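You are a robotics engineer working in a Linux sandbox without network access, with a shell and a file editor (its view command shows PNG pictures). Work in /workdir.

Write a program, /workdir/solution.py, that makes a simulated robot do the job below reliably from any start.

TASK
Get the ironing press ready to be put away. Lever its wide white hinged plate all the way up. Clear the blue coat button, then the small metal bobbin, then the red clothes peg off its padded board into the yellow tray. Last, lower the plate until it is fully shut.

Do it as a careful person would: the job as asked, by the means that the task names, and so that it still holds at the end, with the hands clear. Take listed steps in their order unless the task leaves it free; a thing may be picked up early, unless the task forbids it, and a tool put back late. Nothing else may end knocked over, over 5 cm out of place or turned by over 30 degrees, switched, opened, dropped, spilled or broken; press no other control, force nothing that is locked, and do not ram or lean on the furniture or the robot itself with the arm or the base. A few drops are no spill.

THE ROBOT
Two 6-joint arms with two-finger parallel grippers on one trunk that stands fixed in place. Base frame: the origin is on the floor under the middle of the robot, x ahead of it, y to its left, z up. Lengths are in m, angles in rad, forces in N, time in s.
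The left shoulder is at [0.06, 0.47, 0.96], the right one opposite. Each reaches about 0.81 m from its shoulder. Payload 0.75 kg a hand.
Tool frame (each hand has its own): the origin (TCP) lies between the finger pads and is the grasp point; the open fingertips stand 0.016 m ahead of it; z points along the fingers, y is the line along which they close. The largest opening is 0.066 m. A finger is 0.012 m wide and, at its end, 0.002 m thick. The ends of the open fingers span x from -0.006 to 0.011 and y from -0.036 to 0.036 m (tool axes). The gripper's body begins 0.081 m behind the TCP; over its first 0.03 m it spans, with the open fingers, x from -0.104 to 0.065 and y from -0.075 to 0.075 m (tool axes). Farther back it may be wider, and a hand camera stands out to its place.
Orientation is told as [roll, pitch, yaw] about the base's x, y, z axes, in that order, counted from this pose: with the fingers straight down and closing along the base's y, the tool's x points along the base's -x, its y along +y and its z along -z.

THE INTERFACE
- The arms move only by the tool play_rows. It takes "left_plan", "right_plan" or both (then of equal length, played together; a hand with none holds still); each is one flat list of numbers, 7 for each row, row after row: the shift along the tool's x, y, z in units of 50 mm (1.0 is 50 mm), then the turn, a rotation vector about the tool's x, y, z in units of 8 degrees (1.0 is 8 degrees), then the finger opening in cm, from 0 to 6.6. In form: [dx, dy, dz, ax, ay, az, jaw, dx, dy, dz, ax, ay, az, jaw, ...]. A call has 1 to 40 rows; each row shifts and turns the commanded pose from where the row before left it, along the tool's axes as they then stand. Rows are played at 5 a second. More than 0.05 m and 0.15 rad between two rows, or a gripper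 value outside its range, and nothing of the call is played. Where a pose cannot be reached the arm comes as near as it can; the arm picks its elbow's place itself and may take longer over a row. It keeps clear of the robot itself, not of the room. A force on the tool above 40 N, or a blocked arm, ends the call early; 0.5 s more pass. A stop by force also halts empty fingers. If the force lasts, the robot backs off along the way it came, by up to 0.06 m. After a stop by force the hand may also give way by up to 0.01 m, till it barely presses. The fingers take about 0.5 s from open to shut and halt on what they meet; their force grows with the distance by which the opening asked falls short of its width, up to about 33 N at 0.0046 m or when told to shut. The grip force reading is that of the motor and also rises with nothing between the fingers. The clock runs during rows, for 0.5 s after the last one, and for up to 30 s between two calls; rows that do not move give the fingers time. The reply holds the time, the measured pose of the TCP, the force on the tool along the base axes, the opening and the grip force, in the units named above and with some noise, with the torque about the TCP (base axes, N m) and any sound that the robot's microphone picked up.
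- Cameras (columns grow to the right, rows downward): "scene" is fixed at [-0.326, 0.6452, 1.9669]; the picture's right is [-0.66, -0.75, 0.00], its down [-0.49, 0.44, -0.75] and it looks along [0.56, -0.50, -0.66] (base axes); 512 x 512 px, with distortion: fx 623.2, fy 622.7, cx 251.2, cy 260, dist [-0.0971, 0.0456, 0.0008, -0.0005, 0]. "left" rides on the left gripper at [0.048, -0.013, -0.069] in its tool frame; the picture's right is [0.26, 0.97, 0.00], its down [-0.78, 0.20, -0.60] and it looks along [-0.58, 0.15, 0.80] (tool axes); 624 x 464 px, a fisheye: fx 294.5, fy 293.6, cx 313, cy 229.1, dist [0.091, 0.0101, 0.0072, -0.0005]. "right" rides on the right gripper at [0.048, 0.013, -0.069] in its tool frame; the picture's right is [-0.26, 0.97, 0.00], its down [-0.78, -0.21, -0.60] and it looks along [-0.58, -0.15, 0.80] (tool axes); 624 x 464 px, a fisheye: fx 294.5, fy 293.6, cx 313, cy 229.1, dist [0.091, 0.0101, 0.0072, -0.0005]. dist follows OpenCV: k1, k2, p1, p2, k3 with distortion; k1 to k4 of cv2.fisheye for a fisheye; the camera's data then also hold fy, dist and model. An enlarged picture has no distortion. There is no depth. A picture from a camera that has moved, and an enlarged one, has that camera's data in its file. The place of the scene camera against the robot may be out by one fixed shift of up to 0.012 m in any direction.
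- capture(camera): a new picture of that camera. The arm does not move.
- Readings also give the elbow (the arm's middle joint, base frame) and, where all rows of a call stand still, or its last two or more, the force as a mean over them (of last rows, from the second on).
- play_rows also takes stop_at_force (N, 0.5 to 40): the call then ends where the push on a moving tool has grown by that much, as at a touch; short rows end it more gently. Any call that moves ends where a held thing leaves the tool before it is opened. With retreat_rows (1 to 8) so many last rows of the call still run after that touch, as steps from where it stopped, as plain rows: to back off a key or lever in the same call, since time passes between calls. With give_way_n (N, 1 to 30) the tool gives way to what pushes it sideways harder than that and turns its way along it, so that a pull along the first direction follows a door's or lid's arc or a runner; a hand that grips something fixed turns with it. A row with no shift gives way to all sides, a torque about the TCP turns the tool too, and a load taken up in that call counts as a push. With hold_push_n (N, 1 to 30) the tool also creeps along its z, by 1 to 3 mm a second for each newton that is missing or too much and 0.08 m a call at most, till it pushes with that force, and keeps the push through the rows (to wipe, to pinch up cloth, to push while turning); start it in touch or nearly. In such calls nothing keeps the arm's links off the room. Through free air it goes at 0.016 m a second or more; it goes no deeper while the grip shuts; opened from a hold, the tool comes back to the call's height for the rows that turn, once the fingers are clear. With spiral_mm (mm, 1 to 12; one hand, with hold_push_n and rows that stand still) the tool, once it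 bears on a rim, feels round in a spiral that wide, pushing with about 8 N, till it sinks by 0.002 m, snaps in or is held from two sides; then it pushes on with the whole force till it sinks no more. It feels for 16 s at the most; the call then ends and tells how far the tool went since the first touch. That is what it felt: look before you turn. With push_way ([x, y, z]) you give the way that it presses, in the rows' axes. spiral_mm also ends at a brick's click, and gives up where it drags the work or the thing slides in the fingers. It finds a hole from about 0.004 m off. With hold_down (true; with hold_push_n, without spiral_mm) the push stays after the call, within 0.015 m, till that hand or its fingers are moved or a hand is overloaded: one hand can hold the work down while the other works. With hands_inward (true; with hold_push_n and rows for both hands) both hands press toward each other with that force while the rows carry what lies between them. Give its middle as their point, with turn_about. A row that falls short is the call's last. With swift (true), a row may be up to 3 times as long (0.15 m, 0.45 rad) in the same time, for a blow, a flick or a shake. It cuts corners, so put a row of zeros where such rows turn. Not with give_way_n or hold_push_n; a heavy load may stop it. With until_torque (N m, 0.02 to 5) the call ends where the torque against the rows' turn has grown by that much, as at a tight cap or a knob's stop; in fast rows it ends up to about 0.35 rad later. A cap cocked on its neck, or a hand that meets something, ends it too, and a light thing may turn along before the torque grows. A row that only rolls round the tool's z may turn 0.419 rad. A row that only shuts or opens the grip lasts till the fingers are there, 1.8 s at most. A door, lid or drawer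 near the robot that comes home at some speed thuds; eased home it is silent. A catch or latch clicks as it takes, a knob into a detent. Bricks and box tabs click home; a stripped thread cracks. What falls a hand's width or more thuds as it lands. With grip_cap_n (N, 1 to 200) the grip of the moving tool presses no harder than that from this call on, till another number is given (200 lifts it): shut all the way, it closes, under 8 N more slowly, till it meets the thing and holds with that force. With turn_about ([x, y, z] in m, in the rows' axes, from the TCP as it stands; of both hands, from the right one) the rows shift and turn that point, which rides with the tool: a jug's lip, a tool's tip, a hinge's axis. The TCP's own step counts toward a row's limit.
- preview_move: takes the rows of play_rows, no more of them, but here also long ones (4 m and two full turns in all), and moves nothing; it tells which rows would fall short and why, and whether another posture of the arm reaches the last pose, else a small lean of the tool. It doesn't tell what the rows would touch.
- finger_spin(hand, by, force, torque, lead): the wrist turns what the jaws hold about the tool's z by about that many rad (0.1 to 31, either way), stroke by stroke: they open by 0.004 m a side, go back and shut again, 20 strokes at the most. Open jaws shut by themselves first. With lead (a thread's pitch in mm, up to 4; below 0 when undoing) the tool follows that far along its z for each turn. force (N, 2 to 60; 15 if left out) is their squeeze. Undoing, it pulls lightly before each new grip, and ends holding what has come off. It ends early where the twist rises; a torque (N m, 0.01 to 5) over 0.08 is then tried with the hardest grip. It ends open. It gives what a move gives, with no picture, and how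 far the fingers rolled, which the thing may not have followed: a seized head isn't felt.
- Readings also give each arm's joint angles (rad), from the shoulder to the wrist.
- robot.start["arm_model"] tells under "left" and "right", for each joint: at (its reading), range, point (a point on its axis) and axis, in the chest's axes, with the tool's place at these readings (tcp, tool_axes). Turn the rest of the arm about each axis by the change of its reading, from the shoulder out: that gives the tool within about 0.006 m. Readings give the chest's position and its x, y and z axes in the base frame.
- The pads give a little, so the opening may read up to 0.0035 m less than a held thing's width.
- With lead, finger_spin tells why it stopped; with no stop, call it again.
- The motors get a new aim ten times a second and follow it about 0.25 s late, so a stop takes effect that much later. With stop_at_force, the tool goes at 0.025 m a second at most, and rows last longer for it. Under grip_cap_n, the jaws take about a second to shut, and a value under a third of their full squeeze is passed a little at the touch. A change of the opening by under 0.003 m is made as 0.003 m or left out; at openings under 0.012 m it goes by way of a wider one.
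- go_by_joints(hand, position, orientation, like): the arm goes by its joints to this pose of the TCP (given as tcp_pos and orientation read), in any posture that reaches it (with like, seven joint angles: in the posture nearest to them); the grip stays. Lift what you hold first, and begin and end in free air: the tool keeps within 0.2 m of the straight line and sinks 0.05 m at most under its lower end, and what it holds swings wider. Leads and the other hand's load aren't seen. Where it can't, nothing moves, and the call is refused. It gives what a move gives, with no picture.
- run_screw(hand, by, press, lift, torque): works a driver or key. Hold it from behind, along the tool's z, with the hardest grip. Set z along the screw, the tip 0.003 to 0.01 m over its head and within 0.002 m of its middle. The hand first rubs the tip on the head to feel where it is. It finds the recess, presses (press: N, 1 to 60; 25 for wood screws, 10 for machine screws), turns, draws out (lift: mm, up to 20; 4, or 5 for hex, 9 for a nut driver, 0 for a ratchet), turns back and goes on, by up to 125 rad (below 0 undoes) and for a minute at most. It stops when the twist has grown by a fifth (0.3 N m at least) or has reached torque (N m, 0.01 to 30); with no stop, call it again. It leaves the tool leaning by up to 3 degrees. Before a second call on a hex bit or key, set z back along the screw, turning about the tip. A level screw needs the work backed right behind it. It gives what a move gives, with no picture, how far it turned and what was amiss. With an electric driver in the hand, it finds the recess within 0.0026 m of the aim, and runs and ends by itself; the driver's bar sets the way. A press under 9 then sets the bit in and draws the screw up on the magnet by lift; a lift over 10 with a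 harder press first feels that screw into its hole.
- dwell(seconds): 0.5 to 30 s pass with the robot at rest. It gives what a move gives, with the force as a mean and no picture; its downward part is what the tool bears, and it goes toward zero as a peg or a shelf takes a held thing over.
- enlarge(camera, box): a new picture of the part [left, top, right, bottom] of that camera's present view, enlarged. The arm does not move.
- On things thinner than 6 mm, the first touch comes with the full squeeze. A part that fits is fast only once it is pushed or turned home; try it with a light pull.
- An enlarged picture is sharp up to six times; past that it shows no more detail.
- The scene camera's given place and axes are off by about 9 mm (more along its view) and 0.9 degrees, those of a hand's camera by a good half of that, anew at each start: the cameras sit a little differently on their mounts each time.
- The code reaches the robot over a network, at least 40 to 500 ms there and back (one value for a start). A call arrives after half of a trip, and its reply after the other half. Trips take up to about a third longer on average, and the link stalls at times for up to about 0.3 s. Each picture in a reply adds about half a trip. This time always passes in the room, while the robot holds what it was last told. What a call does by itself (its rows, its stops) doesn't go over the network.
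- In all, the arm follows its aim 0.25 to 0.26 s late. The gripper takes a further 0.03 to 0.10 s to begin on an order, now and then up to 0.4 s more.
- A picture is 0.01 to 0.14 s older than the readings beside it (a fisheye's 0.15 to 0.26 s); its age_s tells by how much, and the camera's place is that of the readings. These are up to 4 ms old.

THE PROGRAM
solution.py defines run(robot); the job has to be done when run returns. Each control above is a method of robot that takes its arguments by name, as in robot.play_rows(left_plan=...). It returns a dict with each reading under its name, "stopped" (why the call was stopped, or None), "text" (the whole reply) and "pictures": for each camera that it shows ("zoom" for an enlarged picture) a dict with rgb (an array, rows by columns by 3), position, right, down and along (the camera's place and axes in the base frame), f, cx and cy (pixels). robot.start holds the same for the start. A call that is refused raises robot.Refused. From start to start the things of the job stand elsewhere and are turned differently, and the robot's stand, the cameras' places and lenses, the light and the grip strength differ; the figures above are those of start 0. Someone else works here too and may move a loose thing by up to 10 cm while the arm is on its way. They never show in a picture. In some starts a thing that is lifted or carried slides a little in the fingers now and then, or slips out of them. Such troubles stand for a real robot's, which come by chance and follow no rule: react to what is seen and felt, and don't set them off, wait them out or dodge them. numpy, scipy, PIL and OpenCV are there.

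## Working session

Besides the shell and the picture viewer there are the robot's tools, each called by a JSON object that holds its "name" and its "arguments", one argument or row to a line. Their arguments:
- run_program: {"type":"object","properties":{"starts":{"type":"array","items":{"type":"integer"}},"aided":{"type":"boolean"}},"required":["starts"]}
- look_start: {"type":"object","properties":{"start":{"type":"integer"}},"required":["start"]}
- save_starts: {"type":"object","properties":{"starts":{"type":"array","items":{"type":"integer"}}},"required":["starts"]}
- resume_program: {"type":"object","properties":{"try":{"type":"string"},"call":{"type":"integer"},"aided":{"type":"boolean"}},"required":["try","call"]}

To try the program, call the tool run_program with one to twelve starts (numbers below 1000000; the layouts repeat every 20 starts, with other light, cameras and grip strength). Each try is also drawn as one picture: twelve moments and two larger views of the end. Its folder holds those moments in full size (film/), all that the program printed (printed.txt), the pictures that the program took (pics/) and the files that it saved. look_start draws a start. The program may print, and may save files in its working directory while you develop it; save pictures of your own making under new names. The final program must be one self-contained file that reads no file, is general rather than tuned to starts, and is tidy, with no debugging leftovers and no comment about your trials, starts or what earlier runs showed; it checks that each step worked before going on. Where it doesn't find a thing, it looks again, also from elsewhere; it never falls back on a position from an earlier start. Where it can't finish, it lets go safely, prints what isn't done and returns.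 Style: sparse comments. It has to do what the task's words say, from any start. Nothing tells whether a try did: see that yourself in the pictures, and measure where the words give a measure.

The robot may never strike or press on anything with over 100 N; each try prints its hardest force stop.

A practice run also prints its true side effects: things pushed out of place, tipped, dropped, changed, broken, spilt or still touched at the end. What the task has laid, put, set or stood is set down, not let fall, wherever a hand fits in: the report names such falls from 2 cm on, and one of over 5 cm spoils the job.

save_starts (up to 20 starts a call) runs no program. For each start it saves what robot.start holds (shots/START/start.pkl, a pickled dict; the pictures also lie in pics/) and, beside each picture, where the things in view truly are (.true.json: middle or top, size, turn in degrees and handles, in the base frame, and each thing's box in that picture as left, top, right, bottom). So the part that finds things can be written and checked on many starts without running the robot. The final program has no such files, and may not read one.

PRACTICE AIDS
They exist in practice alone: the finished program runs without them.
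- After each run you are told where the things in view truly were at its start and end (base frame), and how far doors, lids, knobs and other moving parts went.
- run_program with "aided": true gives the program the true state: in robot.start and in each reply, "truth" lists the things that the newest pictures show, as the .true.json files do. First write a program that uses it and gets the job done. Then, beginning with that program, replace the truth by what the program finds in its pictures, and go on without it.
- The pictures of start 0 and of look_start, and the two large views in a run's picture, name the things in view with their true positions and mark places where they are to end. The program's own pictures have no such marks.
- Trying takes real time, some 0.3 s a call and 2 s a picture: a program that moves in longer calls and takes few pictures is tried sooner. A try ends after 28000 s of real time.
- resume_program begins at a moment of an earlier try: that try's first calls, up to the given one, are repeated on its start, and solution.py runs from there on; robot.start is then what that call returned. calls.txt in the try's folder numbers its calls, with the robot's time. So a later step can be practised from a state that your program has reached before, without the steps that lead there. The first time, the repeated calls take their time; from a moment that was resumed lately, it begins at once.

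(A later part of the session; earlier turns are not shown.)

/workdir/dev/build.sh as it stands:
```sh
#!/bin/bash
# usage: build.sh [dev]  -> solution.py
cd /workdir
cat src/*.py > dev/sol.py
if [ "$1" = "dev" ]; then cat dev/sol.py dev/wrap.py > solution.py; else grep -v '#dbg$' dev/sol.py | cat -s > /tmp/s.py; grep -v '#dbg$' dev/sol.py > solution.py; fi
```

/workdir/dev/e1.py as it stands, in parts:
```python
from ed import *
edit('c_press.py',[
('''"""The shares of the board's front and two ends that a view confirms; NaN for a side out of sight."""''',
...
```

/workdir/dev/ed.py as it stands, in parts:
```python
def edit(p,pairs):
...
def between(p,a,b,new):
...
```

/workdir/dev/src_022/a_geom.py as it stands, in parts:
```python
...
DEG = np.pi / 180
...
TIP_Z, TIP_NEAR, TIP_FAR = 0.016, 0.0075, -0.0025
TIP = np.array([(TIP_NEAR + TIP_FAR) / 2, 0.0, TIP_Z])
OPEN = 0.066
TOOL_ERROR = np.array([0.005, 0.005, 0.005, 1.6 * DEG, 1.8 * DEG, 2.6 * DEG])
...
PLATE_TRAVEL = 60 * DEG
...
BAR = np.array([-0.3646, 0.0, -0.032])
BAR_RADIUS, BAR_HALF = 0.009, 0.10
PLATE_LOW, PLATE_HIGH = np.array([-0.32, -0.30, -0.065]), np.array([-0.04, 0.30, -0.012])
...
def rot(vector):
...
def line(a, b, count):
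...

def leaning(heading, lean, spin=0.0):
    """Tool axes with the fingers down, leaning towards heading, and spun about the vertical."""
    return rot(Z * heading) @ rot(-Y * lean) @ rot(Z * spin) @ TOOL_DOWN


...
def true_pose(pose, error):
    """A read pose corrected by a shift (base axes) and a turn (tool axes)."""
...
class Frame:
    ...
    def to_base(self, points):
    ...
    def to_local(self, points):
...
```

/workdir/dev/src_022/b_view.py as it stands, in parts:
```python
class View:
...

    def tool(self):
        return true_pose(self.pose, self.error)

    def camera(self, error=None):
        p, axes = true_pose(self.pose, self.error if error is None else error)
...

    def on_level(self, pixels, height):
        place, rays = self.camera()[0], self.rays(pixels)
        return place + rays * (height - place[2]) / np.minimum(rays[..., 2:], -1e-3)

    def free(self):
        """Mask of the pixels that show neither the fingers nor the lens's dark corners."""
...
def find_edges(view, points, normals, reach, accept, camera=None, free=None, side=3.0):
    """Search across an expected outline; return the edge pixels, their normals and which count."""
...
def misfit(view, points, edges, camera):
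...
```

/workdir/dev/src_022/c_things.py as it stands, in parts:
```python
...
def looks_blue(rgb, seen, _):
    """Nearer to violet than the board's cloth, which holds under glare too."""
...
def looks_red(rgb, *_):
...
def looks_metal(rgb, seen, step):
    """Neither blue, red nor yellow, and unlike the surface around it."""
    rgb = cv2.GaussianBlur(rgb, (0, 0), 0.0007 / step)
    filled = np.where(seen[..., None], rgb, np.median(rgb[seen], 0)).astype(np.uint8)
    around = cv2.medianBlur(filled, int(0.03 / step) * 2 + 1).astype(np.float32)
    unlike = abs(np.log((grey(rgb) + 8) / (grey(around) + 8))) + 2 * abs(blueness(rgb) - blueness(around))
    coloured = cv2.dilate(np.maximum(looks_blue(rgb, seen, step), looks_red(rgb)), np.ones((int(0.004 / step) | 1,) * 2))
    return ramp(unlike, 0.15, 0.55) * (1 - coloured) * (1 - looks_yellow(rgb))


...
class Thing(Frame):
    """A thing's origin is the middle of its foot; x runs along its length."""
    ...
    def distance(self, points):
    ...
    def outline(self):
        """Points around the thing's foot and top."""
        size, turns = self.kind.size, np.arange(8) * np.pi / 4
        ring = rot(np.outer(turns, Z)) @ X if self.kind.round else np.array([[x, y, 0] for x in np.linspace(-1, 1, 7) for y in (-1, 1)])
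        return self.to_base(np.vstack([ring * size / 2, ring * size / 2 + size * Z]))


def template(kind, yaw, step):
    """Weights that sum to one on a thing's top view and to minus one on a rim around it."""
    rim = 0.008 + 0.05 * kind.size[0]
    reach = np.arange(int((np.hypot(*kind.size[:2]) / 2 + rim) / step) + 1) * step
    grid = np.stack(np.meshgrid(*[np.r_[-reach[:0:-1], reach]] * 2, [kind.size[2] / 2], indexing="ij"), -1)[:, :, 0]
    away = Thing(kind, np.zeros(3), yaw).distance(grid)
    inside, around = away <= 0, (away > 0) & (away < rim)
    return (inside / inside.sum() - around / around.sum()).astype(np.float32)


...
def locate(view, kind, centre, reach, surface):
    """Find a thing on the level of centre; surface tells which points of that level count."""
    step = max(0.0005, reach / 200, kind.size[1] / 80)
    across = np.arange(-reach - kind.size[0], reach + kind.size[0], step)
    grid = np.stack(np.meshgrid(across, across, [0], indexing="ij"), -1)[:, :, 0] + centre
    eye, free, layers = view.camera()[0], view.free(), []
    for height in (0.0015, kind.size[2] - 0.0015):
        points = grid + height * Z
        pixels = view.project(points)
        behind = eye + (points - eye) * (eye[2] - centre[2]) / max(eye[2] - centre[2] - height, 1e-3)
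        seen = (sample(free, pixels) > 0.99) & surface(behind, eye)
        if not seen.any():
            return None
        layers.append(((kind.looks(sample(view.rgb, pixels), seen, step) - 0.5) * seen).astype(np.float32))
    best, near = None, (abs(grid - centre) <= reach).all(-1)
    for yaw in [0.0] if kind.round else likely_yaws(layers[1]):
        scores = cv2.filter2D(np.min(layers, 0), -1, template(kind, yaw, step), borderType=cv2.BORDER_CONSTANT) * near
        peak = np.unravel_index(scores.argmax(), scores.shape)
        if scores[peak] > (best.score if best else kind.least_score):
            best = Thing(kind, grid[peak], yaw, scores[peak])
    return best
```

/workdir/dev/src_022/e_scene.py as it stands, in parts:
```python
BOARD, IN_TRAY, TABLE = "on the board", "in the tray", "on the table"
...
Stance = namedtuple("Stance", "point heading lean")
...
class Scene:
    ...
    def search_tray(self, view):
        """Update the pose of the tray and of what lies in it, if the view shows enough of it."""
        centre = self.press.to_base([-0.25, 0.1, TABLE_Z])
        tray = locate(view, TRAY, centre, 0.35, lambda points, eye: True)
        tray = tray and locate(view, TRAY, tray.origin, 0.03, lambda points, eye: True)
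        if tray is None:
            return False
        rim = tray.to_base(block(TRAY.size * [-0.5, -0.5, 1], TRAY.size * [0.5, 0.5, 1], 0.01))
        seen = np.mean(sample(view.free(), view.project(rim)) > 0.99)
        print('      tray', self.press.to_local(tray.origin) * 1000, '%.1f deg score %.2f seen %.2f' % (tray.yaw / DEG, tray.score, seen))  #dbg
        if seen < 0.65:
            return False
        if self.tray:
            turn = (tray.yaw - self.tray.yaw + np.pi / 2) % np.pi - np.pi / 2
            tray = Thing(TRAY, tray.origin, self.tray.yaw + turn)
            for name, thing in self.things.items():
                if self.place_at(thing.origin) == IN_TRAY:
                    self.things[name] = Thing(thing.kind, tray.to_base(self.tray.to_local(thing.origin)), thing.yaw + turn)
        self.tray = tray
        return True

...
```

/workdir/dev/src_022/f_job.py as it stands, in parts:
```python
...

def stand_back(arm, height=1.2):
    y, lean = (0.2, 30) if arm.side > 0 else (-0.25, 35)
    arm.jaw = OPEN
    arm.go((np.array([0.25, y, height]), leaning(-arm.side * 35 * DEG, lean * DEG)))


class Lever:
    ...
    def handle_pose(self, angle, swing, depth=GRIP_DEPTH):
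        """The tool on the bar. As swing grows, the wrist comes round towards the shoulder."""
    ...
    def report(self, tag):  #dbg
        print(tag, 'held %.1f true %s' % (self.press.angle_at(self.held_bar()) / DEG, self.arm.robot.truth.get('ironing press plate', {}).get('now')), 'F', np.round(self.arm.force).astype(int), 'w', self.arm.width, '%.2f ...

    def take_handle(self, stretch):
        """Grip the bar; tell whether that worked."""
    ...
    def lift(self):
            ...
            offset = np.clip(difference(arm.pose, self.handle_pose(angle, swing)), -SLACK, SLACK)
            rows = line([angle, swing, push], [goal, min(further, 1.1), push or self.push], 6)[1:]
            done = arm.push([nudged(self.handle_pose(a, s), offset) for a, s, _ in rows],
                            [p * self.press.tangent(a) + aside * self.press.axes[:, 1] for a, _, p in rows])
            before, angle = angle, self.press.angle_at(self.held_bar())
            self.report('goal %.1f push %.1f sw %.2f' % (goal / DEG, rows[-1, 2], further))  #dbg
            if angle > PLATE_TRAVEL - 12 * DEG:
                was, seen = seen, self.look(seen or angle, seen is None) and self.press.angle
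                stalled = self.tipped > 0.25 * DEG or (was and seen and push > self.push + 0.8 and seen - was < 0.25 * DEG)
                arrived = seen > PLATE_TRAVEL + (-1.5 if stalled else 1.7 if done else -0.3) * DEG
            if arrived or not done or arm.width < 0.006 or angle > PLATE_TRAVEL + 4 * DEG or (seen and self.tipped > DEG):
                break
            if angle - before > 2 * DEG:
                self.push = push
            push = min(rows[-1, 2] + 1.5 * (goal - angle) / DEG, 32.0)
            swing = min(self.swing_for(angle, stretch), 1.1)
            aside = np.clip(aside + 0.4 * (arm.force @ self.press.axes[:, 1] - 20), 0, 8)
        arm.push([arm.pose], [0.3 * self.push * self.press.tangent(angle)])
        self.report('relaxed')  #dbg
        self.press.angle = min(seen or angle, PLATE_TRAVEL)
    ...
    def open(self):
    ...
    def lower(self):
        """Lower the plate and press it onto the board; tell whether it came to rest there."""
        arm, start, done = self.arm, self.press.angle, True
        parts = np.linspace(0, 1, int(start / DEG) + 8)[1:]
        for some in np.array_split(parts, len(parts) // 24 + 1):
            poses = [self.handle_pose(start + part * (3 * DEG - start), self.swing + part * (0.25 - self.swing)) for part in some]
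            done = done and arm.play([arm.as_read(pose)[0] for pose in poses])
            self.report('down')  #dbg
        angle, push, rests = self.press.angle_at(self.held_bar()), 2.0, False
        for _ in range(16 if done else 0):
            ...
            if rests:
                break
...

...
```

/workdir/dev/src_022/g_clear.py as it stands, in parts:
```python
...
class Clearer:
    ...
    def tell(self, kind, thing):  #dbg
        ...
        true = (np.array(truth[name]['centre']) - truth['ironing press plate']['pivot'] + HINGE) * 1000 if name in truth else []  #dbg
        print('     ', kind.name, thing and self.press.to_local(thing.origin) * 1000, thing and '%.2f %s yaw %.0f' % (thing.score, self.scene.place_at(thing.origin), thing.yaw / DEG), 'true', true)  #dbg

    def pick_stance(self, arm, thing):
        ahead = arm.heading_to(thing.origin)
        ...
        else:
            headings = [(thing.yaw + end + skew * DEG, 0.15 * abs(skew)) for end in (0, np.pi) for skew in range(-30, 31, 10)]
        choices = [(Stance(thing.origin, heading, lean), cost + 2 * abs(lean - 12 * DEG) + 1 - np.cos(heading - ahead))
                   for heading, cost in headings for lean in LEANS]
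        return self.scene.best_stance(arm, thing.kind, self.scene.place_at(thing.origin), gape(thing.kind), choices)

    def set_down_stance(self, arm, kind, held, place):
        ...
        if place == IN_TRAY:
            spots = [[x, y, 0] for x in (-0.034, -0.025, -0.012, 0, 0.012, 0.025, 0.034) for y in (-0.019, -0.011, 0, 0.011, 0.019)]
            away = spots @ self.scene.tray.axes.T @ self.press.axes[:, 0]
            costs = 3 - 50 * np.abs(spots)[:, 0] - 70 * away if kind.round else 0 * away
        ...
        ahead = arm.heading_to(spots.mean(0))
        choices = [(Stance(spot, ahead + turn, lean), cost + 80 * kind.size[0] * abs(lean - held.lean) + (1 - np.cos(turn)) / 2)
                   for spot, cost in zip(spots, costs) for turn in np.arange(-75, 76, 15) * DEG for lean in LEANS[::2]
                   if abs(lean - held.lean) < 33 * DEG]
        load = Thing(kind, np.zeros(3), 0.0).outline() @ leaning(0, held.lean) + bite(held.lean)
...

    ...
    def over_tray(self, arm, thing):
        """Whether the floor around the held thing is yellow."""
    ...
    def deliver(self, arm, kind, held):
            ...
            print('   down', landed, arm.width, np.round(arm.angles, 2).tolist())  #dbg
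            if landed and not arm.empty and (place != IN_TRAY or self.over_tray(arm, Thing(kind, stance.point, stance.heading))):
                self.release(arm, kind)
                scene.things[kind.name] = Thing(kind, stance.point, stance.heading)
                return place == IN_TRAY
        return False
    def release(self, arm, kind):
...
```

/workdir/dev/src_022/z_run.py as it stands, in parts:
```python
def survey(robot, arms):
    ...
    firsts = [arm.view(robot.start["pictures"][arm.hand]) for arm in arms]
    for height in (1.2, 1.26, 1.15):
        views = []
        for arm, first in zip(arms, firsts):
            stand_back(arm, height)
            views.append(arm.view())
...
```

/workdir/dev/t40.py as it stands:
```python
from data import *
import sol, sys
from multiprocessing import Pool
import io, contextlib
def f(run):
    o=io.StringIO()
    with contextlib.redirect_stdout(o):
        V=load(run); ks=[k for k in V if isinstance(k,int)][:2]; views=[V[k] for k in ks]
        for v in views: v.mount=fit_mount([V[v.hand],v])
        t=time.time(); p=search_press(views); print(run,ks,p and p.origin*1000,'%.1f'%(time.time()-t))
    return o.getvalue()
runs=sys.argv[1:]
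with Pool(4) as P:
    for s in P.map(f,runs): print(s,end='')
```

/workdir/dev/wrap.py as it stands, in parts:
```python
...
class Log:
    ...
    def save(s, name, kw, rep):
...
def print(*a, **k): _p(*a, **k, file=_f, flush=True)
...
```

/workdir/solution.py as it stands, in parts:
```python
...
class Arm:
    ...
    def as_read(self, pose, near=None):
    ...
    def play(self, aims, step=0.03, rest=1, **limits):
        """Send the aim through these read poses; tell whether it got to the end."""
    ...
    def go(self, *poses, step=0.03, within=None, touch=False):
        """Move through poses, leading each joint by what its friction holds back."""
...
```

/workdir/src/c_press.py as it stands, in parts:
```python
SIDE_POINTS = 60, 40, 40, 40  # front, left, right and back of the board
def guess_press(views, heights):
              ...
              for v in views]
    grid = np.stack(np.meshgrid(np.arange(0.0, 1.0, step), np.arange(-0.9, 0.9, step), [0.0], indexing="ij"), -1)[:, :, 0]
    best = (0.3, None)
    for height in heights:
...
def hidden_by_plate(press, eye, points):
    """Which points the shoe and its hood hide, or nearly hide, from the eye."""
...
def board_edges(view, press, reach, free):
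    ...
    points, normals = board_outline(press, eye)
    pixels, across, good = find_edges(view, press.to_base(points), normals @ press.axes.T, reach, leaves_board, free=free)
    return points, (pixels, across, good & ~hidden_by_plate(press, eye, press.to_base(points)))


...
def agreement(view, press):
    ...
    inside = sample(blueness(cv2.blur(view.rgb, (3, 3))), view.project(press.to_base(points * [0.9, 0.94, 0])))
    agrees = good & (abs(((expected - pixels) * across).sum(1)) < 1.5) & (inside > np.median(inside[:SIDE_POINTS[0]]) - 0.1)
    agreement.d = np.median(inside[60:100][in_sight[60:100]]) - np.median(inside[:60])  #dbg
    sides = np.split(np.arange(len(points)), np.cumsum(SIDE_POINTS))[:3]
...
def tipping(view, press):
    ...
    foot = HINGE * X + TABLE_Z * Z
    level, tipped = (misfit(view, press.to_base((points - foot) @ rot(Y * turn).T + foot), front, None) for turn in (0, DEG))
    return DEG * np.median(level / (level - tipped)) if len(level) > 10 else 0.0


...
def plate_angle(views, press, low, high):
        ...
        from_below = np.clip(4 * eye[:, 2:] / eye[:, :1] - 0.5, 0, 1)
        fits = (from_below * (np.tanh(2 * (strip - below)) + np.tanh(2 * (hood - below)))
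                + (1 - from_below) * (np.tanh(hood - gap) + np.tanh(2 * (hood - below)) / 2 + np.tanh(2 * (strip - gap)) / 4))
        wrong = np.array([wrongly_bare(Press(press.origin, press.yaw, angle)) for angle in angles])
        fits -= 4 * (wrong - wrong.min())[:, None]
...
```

```bash
cd /workdir/dev; cat > /tmp/e.py <<'EOF'
from ed import *
edit('a_geom.py',[("TIP = np.array([(TIP_NEAR + TIP_FAR) / 2, 0.0, TIP_Z])\n",""),("BAR_RADIUS, BAR_HALF = 0.009, 0.10","BAR_HALF = 0.10")])
edit('b_view.py',[('''    def tool(self):
        return true_pose(self.pose, self.error)

''',''),('''    def on_level(self, pixels, height):
        place, rays = self.camera()[0], self.rays(pixels)
        return place + rays * (height - place[2]) / np.minimum(rays[..., 2:], -1e-3)

''','')])
edit('c_press.py',[
('''    grid = np.stack(np.meshgrid(np.arange(0.0, 1.0, step), np.arange(-0.9, 0.9, step), [0.0], indexing="ij"), -1)[:, :, 0]
''','''    grid = level_grid(np.arange(0.0, 1.0, step), np.arange(-0.9, 0.9, step))
'''),
('''    pixels, across, good = find_edges(view, press.to_base(points), normals @ press.axes.T, reach, leaves_board, free=free)
    return points, (pixels, across, good & ~hidden_by_plate(press, eye, press.to_base(points)))
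''','''    placed = press.to_base(points)
    pixels, across, good = find_edges(view, placed, normals @ press.axes.T, reach, leaves_board, free=free)
    return points, (pixels, across, good & ~hidden_by_plate(press, eye, placed))
'''),
('''    agrees = good & (abs(((expected - pixels) * across).sum(1)) < 1.5) & (inside > np.median(inside[:SIDE_POINTS[0]]) - 0.1)
''','''    on_cloth = inside > np.median(inside[:SIDE_POINTS[0]]) - 0.15
    agrees = good & on_cloth & (abs(((expected - pixels) * across).sum(1)) < 1.5)
'''),
('''    level, tipped = (misfit(view, press.to_base((points - foot) @ rot(Y * turn).T + foot), front, None) for turn in (0, DEG))
''','''    level, tipped = (misfit(view, press.to_base((points - foot) @ rot(Y * turn).T + foot), front, None)
                     for turn in (0, DEG))
'''),
('''        fits = (from_below * (np.tanh(2 * (strip - below)) + np.tanh(2 * (hood - below)))
                + (1 - from_below) * (np.tanh(hood - gap) + np.tanh(2 * (hood - below)) / 2 + np.tanh(2 * (strip - gap)) / 4))
''','''        fits_below = np.tanh(2 * (strip - below)) + np.tanh(2 * (hood - below))
        fits_above = np.tanh(hood - gap) + np.tanh(2 * (hood - below)) / 2 + np.tanh(2 * (strip - gap)) / 4
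        fits = from_below * fits_below + (1 - from_below) * fits_above
'''),
])
edit('a_geom.py',[('''def leaning(''','''def level_grid(xs, ys, height=0.0):
    return np.stack(np.meshgrid(xs, ys, [height], indexing="ij"), -1)[:, :, 0]


def leaning(''')])
edit('c_things.py',[
('''    coloured = cv2.dilate(np.maximum(looks_blue(rgb, seen, step), looks_red(rgb)), np.ones((int(0.004 / step) | 1,) * 2))
''','''    coloured = np.maximum(looks_blue(rgb, seen, step), looks_red(rgb))
    coloured = cv2.dilate(coloured, np.ones((int(0.004 / step) | 1,) * 2))
'''),
('''        size, turns = self.kind.size, np.arange(8) * np.pi / 4
        ring = rot(np.outer(turns, Z)) @ X if self.kind.round else np.array([[x, y, 0] for x in np.linspace(-1, 1, 7) for y in (-1, 1)])
''','''        size = self.kind.size
        if self.kind.round:
            ring = rot(np.outer(np.arange(8) * np.pi / 4, Z)) @ X
        else:
            ring = level_grid(np.linspace(-1, 1, 7), [-1, 1]).reshape(-1, 3)
'''),
('''    grid = np.stack(np.meshgrid(*[np.r_[-reach[:0:-1], reach]] * 2, [kind.size[2] / 2], indexing="ij"), -1)[:, :, 0]
    away = Thing(kind, np.zeros(3), yaw).distance(grid)
''','''    across = np.r_[-reach[:0:-1], reach]
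    away = Thing(kind, np.zeros(3), yaw).distance(level_grid(across, across, kind.size[2] / 2))
'''),
('''    grid = np.stack(np.meshgrid(across, across, [0], indexing="ij"), -1)[:, :, 0] + centre
''','''    grid = level_grid(across, across) + centre
'''),
])
edit('e_scene.py',[
('''                    self.things[name] = Thing(thing.kind, tray.to_base(self.tray.to_local(thing.origin)), thing.yaw + turn)
''','''                    origin = tray.to_base(self.tray.to_local(thing.origin))
                    self.things[name] = Thing(thing.kind, origin, thing.yaw + turn)
''')])
edit('f_job.py',[
('''                stalled = self.tipped > 0.25 * DEG or (was and seen and push > self.push + 0.8 and seen - was < 0.25 * DEG)
''','''                still = was and seen and seen - was < 0.25 * DEG
                stalled = self.tipped > 0.25 * DEG or (still and push > self.push + 0.8)
'''),
('''            if arrived or not done or arm.width < 0.006 or angle > PLATE_TRAVEL + 4 * DEG or (seen and self.tipped > DEG):
''','''            too_far = angle > PLATE_TRAVEL + 4 * DEG or (seen and self.tipped > DEG)
            if arrived or too_far or not done or arm.width < 0.006:
'''),
('''        parts = np.linspace(0, 1, int(start / DEG) + 8)[1:]
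        for some in np.array_split(parts, len(parts) // 24 + 1):
            poses = [self.handle_pose(start + part * (3 * DEG - start), self.swing + part * (0.25 - self.swing)) for part in some]
            done = done and arm.play([arm.as_read(pose)[0] for pose in poses])
''','''        way = line([start, self.swing], [3 * DEG, 0.25], int(start / DEG) + 8)[1:]
        for part in np.array_split(way, len(way) // 24 + 1):
            done = done and arm.play([arm.as_read(self.handle_pose(*point))[0] for point in part])
'''),
('''def stand_back(arm, height=1.2):
    y, lean = (0.2, 30) if arm.side > 0 else (-0.25, 35)
    arm.jaw = OPEN
    arm.go((np.array([0.25, y, height]), leaning(-arm.side * 35 * DEG, lean * DEG)))
''','''def stand_back(arm, height=1.2, inward=35 * DEG):
    y, lean = (0.2, 30) if arm.side > 0 else (-0.25, 35)
    arm.jaw = OPEN
    arm.go((np.array([0.25, y, height]), leaning(-arm.side * inward, lean * DEG)))
'''),
('''.get('centre', [0] * 3)[2])  #dbg

''','''.get('centre', [0] * 3)[2])  #dbg
  #dbg
'''),
])
edit('g_clear.py',[
(''''true', true)  #dbg

''',''''true', true)  #dbg
  #dbg
'''),
('''            headings = [(thing.yaw + end + skew * DEG, 0.15 * abs(skew)) for end in (0, np.pi) for skew in range(-30, 31, 10)]
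''','''            headings = [(thing.yaw + end + skew * DEG, 0.15 * abs(skew))
                        for end in (0, np.pi) for skew in range(-30, 31, 10)]
'''),
('''            spots = [[x, y, 0] for x in (-0.034, -0.025, -0.012, 0, 0.012, 0.025, 0.034) for y in (-0.019, -0.011, 0, 0.011, 0.019)]
''','''            spots = level_grid([-0.034, -0.025, -0.012, 0, 0.012, 0.025, 0.034], [-0.019, -0.011, 0, 0.011, 0.019])
            spots = spots.reshape(-1, 3)
'''),
('''        choices = [(Stance(spot, ahead + turn, lean), cost + 80 * kind.size[0] * abs(lean - held.lean) + (1 - np.cos(turn)) / 2)
''','''        choices = [(Stance(spot, ahead + turn, lean),
                    cost + 80 * kind.size[0] * abs(lean - held.lean) + (1 - np.cos(turn)) / 2)
'''),
('''            if landed and not arm.empty and (place != IN_TRAY or self.over_tray(arm, Thing(kind, stance.point, stance.heading))):
                self.release(arm, kind)
                scene.things[kind.name] = Thing(kind, stance.point, stance.heading)
''','''            thing = Thing(kind, stance.point, stance.heading)
            if landed and not arm.empty and (place != IN_TRAY or self.over_tray(arm, thing)):
                self.release(arm, kind)
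                scene.things[kind.name] = thing
'''),
])
edit('z_run.py',[('''    for height in (1.2, 1.26, 1.15):
''','''    for height, inward in ((1.2, 35), (1.26, 35), (1.26, 22), (1.15, 35), (1.2, 48)):
'''),("stand_back(arm, height)","stand_back(arm, height, inward * DEG)")])
EOF
python /tmp/e.py && cd .. && bash dev/build.sh && grep -n "\.rays(\|def rays" solution.py; awk 'length>120 {print FNR": "$0}' solution.py; grep -n -B2 -A2 '^$' solution.py | head -0; python - <<'EOF'
import ast,re
s=open('/workdir/solution.py').read(); t=ast.parse(s)
names=set()
for n in ast.walk(t):
    if isinstance(n,(ast.FunctionDef,ast.ClassDef)): names.add(n.name)
for n in t.body:
    if isinstance(n,ast.Assign):
        for x in ast.walk(n):
            if isinstance(x,ast.Name) and isinstance(x.ctx,ast.Store): names.add(x.id)
print([n for n in names if len(re.findall(r'\b%s\b'%n,s))<2])
print(re.findall(r'\n\n\n +\S.*',s), len(s.splitlines()))
EOF
```

```text
['BAR_RADIUS', 'on_level', 'run', 'TIP']
['\n\n\n    def take_handle(self, stretch):', '\n\n\n    def pick_stance(self, arm, thing):'] 1373Traceback (most recent call last):
  File "/tmp/e.py", line 1, in <module>
    from ed import *
ModuleNotFoundError: No module named 'ed'
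awk: fatal: cannot open file `solution.py' for reading: No such file or directory
grep: solution.py: No such file or directory
```

```bash
cd /workdir/dev; PYTHONPATH=. python /tmp/e.py; cd /workdir; bash dev/build.sh; cat > dev/lint.py <<'EOF'
import ast,re
s=open('/workdir/solution.py').read(); t=ast.parse(s)
names=set()
for n in ast.walk(t):
    if isinstance(n,(ast.FunctionDef,ast.ClassDef)): names.add(n.name)
for n in t.body:
    if isinstance(n,ast.Assign):
        for x in ast.walk(n):
            if isinstance(x,ast.Name) and isinstance(x.ctx,ast.Store): names.add(x.id)
print('unused',[n for n in names if len(re.findall(r'\b%s\b'%n,s))<2])
print('double blanks',re.findall(r'\n\n\n +\S.*',s), 'lines',len(s.splitlines()))
print('long',[i+1 for i,l in enumerate(s.splitlines()) if len(l)>120])
print('dbg',[l for l in s.splitlines() if 'dbg' in l or 'truth' in l])
EOF
python dev/lint.py; grep -n "rays" solution.py
```

```text
unused ['rays', 'run']
double blanks [] lines 1381
long []
dbg []
146:    def rays(self, pixels):
428:    front = np.stack(np.broadcast_arrays(PLATE_LOW[0] + 0.003 * (heights[:, None] > -0.05),
1149:        scene, strays, found = self.scene, [], None
1160:                if is_sure(thing) or any(s.distance(thing.origin) < 0.005 for s in strays):
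1162:                strays.append(thing)
```

```bash
cd /workdir/dev; python - <<'EOF'
from ed import *
between('b_view.py','    def rays(self','    def free(self)','')
EOF
cd ..; bash dev/build.sh; python dev/lint.py; cd dev; (python smoke.py 021_start14 ../solution.py; python smoke.py 022_start26 ../solution.py) 2>&1 | tail; python t40.py 022_start33 022_start24 021_start2 021_start8 2>&1 | grep -v guess
```

```text
unused ['run']
double blanks [] lines 1373
long []
dbg []
reached 153 of 154 calls 137 | Done: the button, the bobbin and the peg are in the tray, and the press is shut.
reached 152 of 153 calls 152 | Done: the button, the bobbin and the peg are in the tray, and the press is shut.
022_start33 [2, 4] [531.1 -31.8 884.6] 5.5
022_start24 [2, 4] [582.9 -34.7 883.7] 5.7
021_start2 [2, 4] [577.5 -89.3 880.1] 5.6
021_start8 [2, 4] [576.4 -39.  882.4] 5.6
```

{"name": "run_program", "arguments": {
  "starts": [40,41,42,43,44,45]
}}

```text
start 40: the program ran to its end; ended at 257 s after 156 calls; force stops 1, the hardest at 40 N; side effects: none; picture: runs/023_start40/film.png
truly, at the start (base frame, m): ironing press plate middle [0.59, 0.01, 0.998], turned to 25.0 degrees (shut 0.0, open 60.0); coat button middle [0.52, 0.03, 0.887], turned 90.0 degrees; battery tray middle [0.368, 0.245, 0.811], turned 89.0 degrees; empty bobbin middle [0.51, 0.11, 0.891], turned 90.0 degrees; clothes peg middle [0.495, 0.2, 0.89], turned 90.0 degrees; sewing machine stitch dial middle [0.548, 0.58, 1.0], turned to 0.0 degrees (shut 0.0, open 180.0); sewing machine handwheel middle [0.62, 0.518, 1.02], turned to 0.0 degrees (shut 0.0, open 360.0); red thread spool middle [0.64, 0.58, 1.106], turned 90.0 degrees; sewing machine run switch middle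 [0.547, 0.58, 0.905], turned to -0.0 degrees (shut 0.0, open 50.0); bobbin winder spindle middle [0.63, 0.7, 1.083], turned to 0.0 degrees (shut 0.0, open 360.0)
truly, at the end (base frame, m): ironing press plate middle [0.586, 0.01, 0.921], turned to -0.0 degrees (shut 0.0, open 60.0); coat button middle [0.384, 0.276, 0.806], turned 100.0 degrees; battery tray middle [0.364, 0.253, 0.811], turned 89.0 degrees; empty bobbin middle [0.378, 0.223, 0.81], turned 70.0 degrees; clothes peg middle [0.35, 0.254, 0.809], turned 86.0 degrees; ironing press heat dial middle [0.477, 0.14, 0.834], turned to 0.0 degrees (shut 0.0, open 180.0)
truly, parts that move: ironing press plate turns from 0 (shut) to 60 (open) degrees: 25 at the start, -0 to 60 on the way, -0 at the end; sewing machine stitch dial turns from 0 (shut) to 180 (open) degrees: 0 at the start, 0 to 0 on the way, 0 at the end; sewing machine handwheel turns from 0 (shut) to 360 (open) degrees: 0 at the start, 0 to 0 on the way, 0 at the end; sewing machine run switch turns from 0 (shut) to 50 (open) degrees: -0 at the start, -0 to -0 on the way, -0 at the end; bobbin winder spindle turns from 0 (shut) to 360 (open) degrees: 0 at the start, 0 to 0 on the way, 0 at the end; ironing press heat dial turns from 0 (shut) to 180 (open) degrees: 0 at the start, 0 to 0 on the way, 0 at the end; ironing press heating shoe turns from -2 (shut) to 2 (open) degrees: 0.7 at the start, 0 to 1.2 on the way, 0 at the end; right sewing drawer slides from 0 (shut) to 320 (open) mm: 0 at the start, 0 to 0 on the way, 0 at the end
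Done: the button, the bobbin and the peg are in the tray, and the press is shut.

start 41: the program ran to its end; ended at 321 s after 157 calls; force stops 0; side effects: none; picture: runs/023_start41/film.png
truly, at the start (base frame, m): ironing press plate middle [0.54, -0.04, 0.998], turned to 25.0 degrees (shut 0.0, open 60.0); coat button middle [0.47, -0.02, 0.887], turned 90.0 degrees; battery tray middle [0.326, 0.094, 0.811], turned -91.0 degrees; empty bobbin middle [0.46, 0.06, 0.891], turned 90.0 degrees; clothes peg middle [0.445, 0.15, 0.89], turned 90.0 degrees; sewing machine stitch dial middle [0.498, 0.53, 1.0], turned to 0.0 degrees (shut 0.0, open 180.0); red thread spool middle [0.59, 0.53, 1.106], turned 90.0 degrees; sewing machine handwheel middle [0.57, 0.468, 1.02], turned to 0.0 degrees (shut 0.0, open 360.0); sewing machine run switch middle [0.497, 0.53, 0.905], turned to -0.0 degrees (shut 0.0, open 50.0); bobbin winder spindle middle [0.58, 0.65, 1.083], turned to 0.0 degrees (shut 0.0, open 360.0); sewing machine middle [0.545, 0.71, 0.97], turned -90.0 degrees
truly, at the end (base frame, m): ironing press plate middle [0.536, -0.04, 0.921], turned to -0.0 degrees (shut 0.0, open 60.0); coat button middle [0.342, 0.065, 0.806], turned 92.0 degrees; battery tray middle [0.323, 0.096, 0.811], turned -92.0 degrees; empty bobbin middle [0.345, 0.12, 0.81], turned 128.0 degrees; clothes peg middle [0.313, 0.096, 0.809], turned 91.0 degrees; sewing machine handwheel middle [0.57, 0.468, 1.02], turned to 0.0 degrees (shut 0.0, open 360.0)
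truly, parts that move: ironing press plate turns from 0 (shut) to 60 (open) degrees: 25 at the start, -0 to 60 on the way, -0 at the end; sewing machine stitch dial turns from 0 (shut) to 180 (open) degrees: 0 at the start, 0 to 0 on the way, 0 at the end; sewing machine handwheel turns from 0 (shut) to 360 (open) degrees: 0 at the start, 0 to 0 on the way, 0 at the end; sewing machine run switch turns from 0 (shut) to 50 (open) degrees: -0 at the start, -0 to -0 on the way, -0 at the end; bobbin winder spindle turns from 0 (shut) to 360 (open) degrees: 0 at the start, 0 to 0 on the way, 0 at the end; ironing press heat dial turns from 0 (shut) to 180 (open) degrees: 0 at the start, 0 to 0 on the way, 0 at the end; ironing press heating shoe turns from -2 (shut) to 2 (open) degrees: 0.7 at the start, 0 to 1.2 on the way, 0 at the end; right sewing drawer slides from 0 (shut) to 320 (open) mm: 0 at the start, 0 to 0 on the way, 0 at the end
Done: the button, the bobbin and the peg are in the tray, and the press is shut.

start 42: the program ran to its end; ended at 273 s after 155 calls; force stops 0; side effects: none; picture: runs/023_start42/film.png
truly, at the start (base frame, m): ironing press plate middle [0.59, -0.09, 0.998], turned to 25.0 degrees (shut 0.0, open 60.0); coat button middle [0.52, -0.07, 0.887], turned 90.0 degrees; battery tray middle [0.371, 0.149, 0.811], turned -84.0 degrees; empty bobbin middle [0.51, 0.01, 0.891], turned 90.0 degrees; clothes peg middle [0.495, 0.1, 0.89], turned 90.0 degrees; sewing machine stitch dial middle [0.548, 0.48, 1.0], turned to 0.0 degrees (shut 0.0, open 180.0); red thread spool middle [0.64, 0.48, 1.106], turned 90.0 degrees; sewing machine handwheel middle [0.62, 0.418, 1.02], turned to 0.0 degrees (shut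 0.0, open 360.0); sewing machine run switch middle [0.547, 0.48, 0.905], turned to -0.0 degrees (shut 0.0, open 50.0); bobbin winder spindle middle [0.63, 0.6, 1.083], turned to 0.0 degrees (shut 0.0, open 360.0); sewing machine winder switch middle [0.62, 0.66, 1.093], turned to -0.0 degrees (shut 0.0, open 50.0); sewing machine middle [0.595, 0.66, 0.97], turned -90.0 degrees
truly, at the end (base frame, m): ironing press plate middle [0.586, -0.09, 0.921], turned to -0.0 degrees (shut 0.0, open 60.0); coat button middle [0.387, 0.125, 0.806], turned 105.0 degrees; battery tray middle [0.369, 0.156, 0.811], turned -84.0 degrees; empty bobbin middle [0.383, 0.185, 0.81], turned 107.0 degrees; clothes peg middle [0.351, 0.154, 0.809], turned 88.0 degrees
truly, parts that move: ironing press plate turns from 0 (shut) to 60 (open) degrees: 25 at the start, -0 to 60 on the way, -0 at the end; sewing machine stitch dial turns from 0 (shut) to 180 (open) degrees: 0 at the start, 0 to 0 on the way, 0 at the end; sewing machine handwheel turns from 0 (shut) to 360 (open) degrees: 0 at the start, 0 to 0 on the way, 0 at the end; sewing machine run switch turns from 0 (shut) to 50 (open) degrees: -0 at the start, -0 to -0 on the way, -0 at the end; bobbin winder spindle turns from 0 (shut) to 360 (open) degrees: 0 at the start, 0 to 0 on the way, 0 at the end; sewing machine winder switch turns from 0 (shut) to 50 (open) degrees: -0 at the start, -0 to -0 on the way, -0 at the end; ironing press heating shoe turns from -2 (shut) to 2 (open) degrees: 0.7 at the start, 0 to 1.2 on the way, 0 at the end; ironing press heat dial turns from 0 (shut) to 180 (open) degrees: 0 at the start, 0 to 0 on the way, 0 at the end
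Done: the button, the bobbin and the peg are in the tray, and the press is shut.

start 43: the program ran to its end; ended at 259 s after 161 calls; force stops 1, the hardest at 40 N; side effects: none; picture: runs/023_start43/film.png
truly, at the start (base frame, m): ironing press plate middle [0.59, -0.04, 0.998], turned to 25.0 degrees (shut 0.0, open 60.0); coat button middle [0.52, -0.02, 0.887], turned 90.0 degrees; battery tray middle [0.369, 0.118, 0.811], turned -87.0 degrees; empty bobbin middle [0.51, 0.06, 0.891], turned 90.0 degrees; clothes peg middle [0.495, 0.15, 0.89], turned 90.0 degrees; sewing machine stitch dial middle [0.548, 0.53, 1.0], turned to 0.0 degrees (shut 0.0, open 180.0); red thread spool middle [0.64, 0.53, 1.106], turned 90.0 degrees; sewing machine handwheel middle [0.62, 0.468, 1.02], turned to 0.0 degrees (shut 0.0, open 360.0); sewing machine run switch middle [0.547, 0.53, 0.905], turned to -0.0 degrees (shut 0.0, open 50.0); bobbin winder spindle middle [0.63, 0.65, 1.083], turned to 0.0 degrees (shut 0.0, open 360.0); sewing machine winder switch middle [0.62, 0.71, 1.093], turned to -0.0 degrees (shut 0.0, open 50.0); sewing machine middle [0.595, 0.71, 0.97], turned -90.0 degrees
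truly, at the end (base frame, m): ironing press plate middle [0.586, -0.04, 0.921], turned to -0.0 degrees (shut 0.0, open 60.0); coat button middle [0.388, 0.101, 0.806], turned 97.0 degrees; battery tray middle [0.368, 0.132, 0.811], turned -87.0 degrees; empty bobbin middle [0.387, 0.158, 0.81], turned 111.0 degrees; clothes peg middle [0.351, 0.127, 0.809], turned 98.0 degrees
truly, parts that move: ironing press plate turns from 0 (shut) to 60 (open) degrees: 25 at the start, -0 to 60 on the way, -0 at the end; sewing machine stitch dial turns from 0 (shut) to 180 (open) degrees: 0 at the start, 0 to 0 on the way, 0 at the end; sewing machine handwheel turns from 0 (shut) to 360 (open) degrees: 0 at the start, 0 to 0 on the way, 0 at the end; sewing machine run switch turns from 0 (shut) to 50 (open) degrees: -0 at the start, -0 to -0 on the way, -0 at the end; bobbin winder spindle turns from 0 (shut) to 360 (open) degrees: 0 at the start, 0 to 0 on the way, 0 at the end; sewing machine winder switch turns from 0 (shut) to 50 (open) degrees: -0 at the start, -0 to -0 on the way, -0 at the end; ironing press heat dial turns from 0 (shut) to 180 (open) degrees: 0 at the start, 0 to 0 on the way, 0 at the end; ironing press heating shoe turns from -2 (shut) to 2 (open) degrees: 0.7 at the start, -0 to 1.2 on the way, -0 at the end
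Done: the button, the bobbin and the peg are in the tray, and the press is shut.

start 44: the program ran to its end; ended at 243 s after 158 calls; force stops 0; side effects: none; picture: runs/023_start44/film.png
truly, at the start (base frame, m): ironing press plate middle [0.59, -0.04, 0.998], turned to 25.0 degrees (shut 0.0, open 60.0); coat button middle [0.52, -0.02, 0.887], turned 90.0 degrees; battery tray middle [0.374, 0.195, 0.811], turned -87.0 degrees; empty bobbin middle [0.51, 0.06, 0.891], turned 90.0 degrees; clothes peg middle [0.495, 0.15, 0.89], turned 90.0 degrees; sewing machine stitch dial middle [0.548, 0.53, 1.0], turned to 0.0 degrees (shut 0.0, open 180.0); sewing machine handwheel middle [0.62, 0.468, 1.02], turned to 0.0 degrees (shut 0.0, open 360.0); red thread spool middle [0.64, 0.53, 1.106], turned 90.0 degrees; sewing machine run switch middle [0.547, 0.53, 0.905], turned to -0.0 degrees (shut 0.0, open 50.0); bobbin winder spindle middle [0.63, 0.65, 1.083], turned to 0.0 degrees (shut 0.0, open 360.0); sewing machine middle [0.595, 0.71, 0.97], turned -90.0 degrees
truly, at the end (base frame, m): ironing press plate middle [0.586, -0.04, 0.921], turned to -0.0 degrees (shut 0.0, open 60.0); coat button middle [0.388, 0.174, 0.806], turned 92.0 degrees; battery tray middle [0.369, 0.206, 0.811], turned -87.0 degrees; empty bobbin middle [0.387, 0.235, 0.81], turned 85.0 degrees; clothes peg middle [0.36, 0.203, 0.809], turned 92.0 degrees
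truly, parts that move: ironing press plate turns from 0 (shut) to 60 (open) degrees: 25 at the start, -0 to 60 on the way, -0 at the end; sewing machine stitch dial turns from 0 (shut) to 180 (open) degrees: 0 at the start, 0 to 0 on the way, 0 at the end; sewing machine handwheel turns from 0 (shut) to 360 (open) degrees: 0 at the start, 0 to 0 on the way, 0 at the end; sewing machine run switch turns from 0 (shut) to 50 (open) degrees: -0 at the start, -0 to -0 on the way, -0 at the end; bobbin winder spindle turns from 0 (shut) to 360 (open) degrees: 0 at the start, 0 to 0 on the way, 0 at the end; ironing press heating shoe turns from -2 (shut) to 2 (open) degrees: 0.7 at the start, -0 to 1.3 on the way, -0 at the end; right sewing drawer slides from 0 (shut) to 320 (open) mm: 0 at the start, 0 to 0 on the way, 0 at the end; ironing press heat dial turns from 0 (shut) to 180 (open) degrees: 0 at the start, 0 to 0 on the way, -0 at the end
Done: the button, the bobbin and the peg are in the tray, and the press is shut.

start 45: the program ran to its end; ended at 273 s after 159 calls; force stops 1, the hardest at 40 N; side effects: none; picture: runs/023_start45/film.png
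truly, at the start (base frame, m): ironing press plate middle [0.59, -0.09, 0.998], turned to 25.0 degrees (shut 0.0, open 60.0); coat button middle [0.52, -0.07, 0.887], turned 90.0 degrees; battery tray middle [0.374, 0.211, 0.811], turned -88.0 degrees; empty bobbin middle [0.51, 0.01, 0.891], turned 90.0 degrees; clothes peg middle [0.495, 0.1, 0.89], turned 90.0 degrees; sewing machine stitch dial middle [0.548, 0.48, 1.0], turned to 0.0 degrees (shut 0.0, open 180.0); red thread spool middle [0.64, 0.48, 1.106], turned 90.0 degrees; sewing machine handwheel middle [0.62, 0.418, 1.02], turned to 0.0 degrees (shut 0.0, open 360.0); sewing machine run switch middle [0.547, 0.48, 0.905], turned to -0.0 degrees (shut 0.0, open 50.0); bobbin winder spindle middle [0.63, 0.6, 1.083], turned to 0.0 degrees (shut 0.0, open 360.0); sewing machine winder switch middle [0.62, 0.66, 1.093], turned to -0.0 degrees (shut 0.0, open 50.0); sewing machine middle [0.595, 0.66, 0.97], turned -90.0 degrees
truly, at the end (base frame, m): ironing press plate middle [0.586, -0.09, 0.921], turned to -0.0 degrees (shut 0.0, open 60.0); coat button middle [0.388, 0.25, 0.806], turned 173.0 degrees; battery tray middle [0.372, 0.217, 0.811], turned -88.0 degrees; empty bobbin middle [0.395, 0.184, 0.81], turned 97.0 degrees; clothes peg middle [0.377, 0.204, 0.818], turned 128.0 degrees
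truly, parts that move: ironing press plate turns from 0 (shut) to 60 (open) degrees: 25 at the start, -0 to 60 on the way, -0 at the end; sewing machine stitch dial turns from 0 (shut) to 180 (open) degrees: 0 at the start, 0 to 0 on the way, 0 at the end; sewing machine handwheel turns from 0 (shut) to 360 (open) degrees: 0 at the start, 0 to 0 on the way, 0 at the end; sewing machine run switch turns from 0 (shut) to 50 (open) degrees: -0 at the start, -0 to -0 on the way, -0 at the end; bobbin winder spindle turns from 0 (shut) to 360 (open) degrees: 0 at the start, 0 to 0 on the way, 0 at the end; sewing machine winder switch turns from 0 (shut) to 50 (open) degrees: -0 at the start, -0 to -0 on the way, -0 at the end; ironing press heating shoe turns from -2 (shut) to 2 (open) degrees: 0.7 at the start, 0 to 1.2 on the way, 0 at the end; ironing press heat dial turns from 0 (shut) to 180 (open) degrees: 0 at the start, 0 to 0 on the way, 0 at the end
Done: the button, the bobbin and the peg are in the tray, and the press is shut.
```

View /workdir/runs/023_start45/film.png

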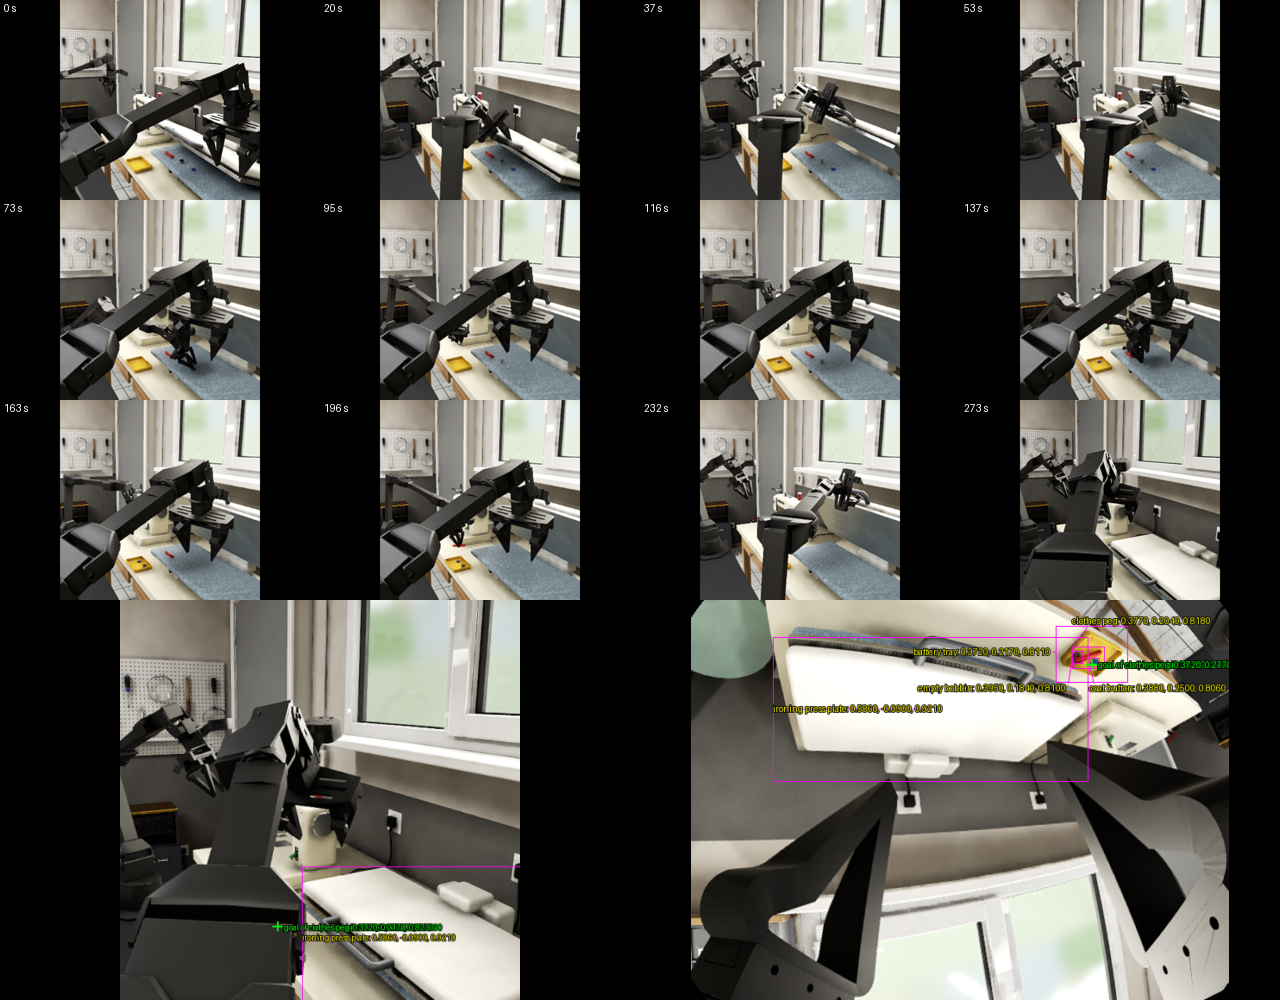

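```bash
cd /workdir; cp -r src dev/src_023; cp solution.py dev/solution_023.py; ls runs/023_start45 runs/023_start45/pics | head -80; tail -60 runs/023_start45/calls.txt | cut -c1-200 | head -5
```

```text
runs/023_start45:
calls.txt
film
film.png
pics
printed.txt
solution.py

runs/023_start45/pics:
000_left.json
000_left.png
000_right.json
000_right.png
000_scene.json
000_scene.png
002_left.json
002_left.png
005_right.json
005_right.png
008_right.json
008_right.png
016_left.json
016_left.png
030_left.json
030_left.png
033_left.json
033_left.png
035_left.json
035_left.png
037_left.json
037_left.png
040_left.json
040_left.png
042_left.json
042_left.png
044_left.json
044_left.png
047_left.json
047_left.png
054_left.json
054_left.png
058_left.json
058_left.png
063_left.json
063_left.png
068_left.json
068_left.png
075_left.json
075_left.png
077_left.json
077_left.png
079_left.json
079_left.png
084_left.json
084_left.png
091_left.json
091_left.png
093_left.json
093_left.png
096_left.json
096_left.png
098_left.json
098_left.png
105_left.json
105_left.png
112_left.json
112_left.png
114_left.json
114_left.png
119_left.json
119_left.png
125_left.json
125_left.png
127_left.json
127_left.png
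129_left.json
129_left.png
133_left.json
133_left.png
139_left.json
100 162.6 s play_rows
101 162.8 s capture
102 164.8 s play_rows
103 164.9 s capture
104 169.5 s play_rows
```

```bash
cd /workdir; python - <<'EOF'
from PIL import Image
import glob
fs=sorted(glob.glob('runs/023_start45/pics/*_left.png'))
sel=[f for f in fs if 100<=int(f.split('/')[-1][:3])<=140]
print(sel)
W=Image.new('RGB',(3*624,3*464))
for i,f in enumerate(sel[:9]): W.paste(Image.open(f),((i%3)*624,(i//3)*464))
W.resize((1560,1160)).save('/tmp/m45.png')
EOF
```

```text
['runs/023_start45/pics/105_left.png', 'runs/023_start45/pics/112_left.png', 'runs/023_start45/pics/114_left.png', 'runs/023_start45/pics/119_left.png', 'runs/023_start45/pics/125_left.png', 'runs/023_start45/pics/127_left.png', 'runs/023_start45/pics/129_left.png', 'runs/023_start45/pics/133_left.png', 'runs/023_start45/pics/139_left.png']
```

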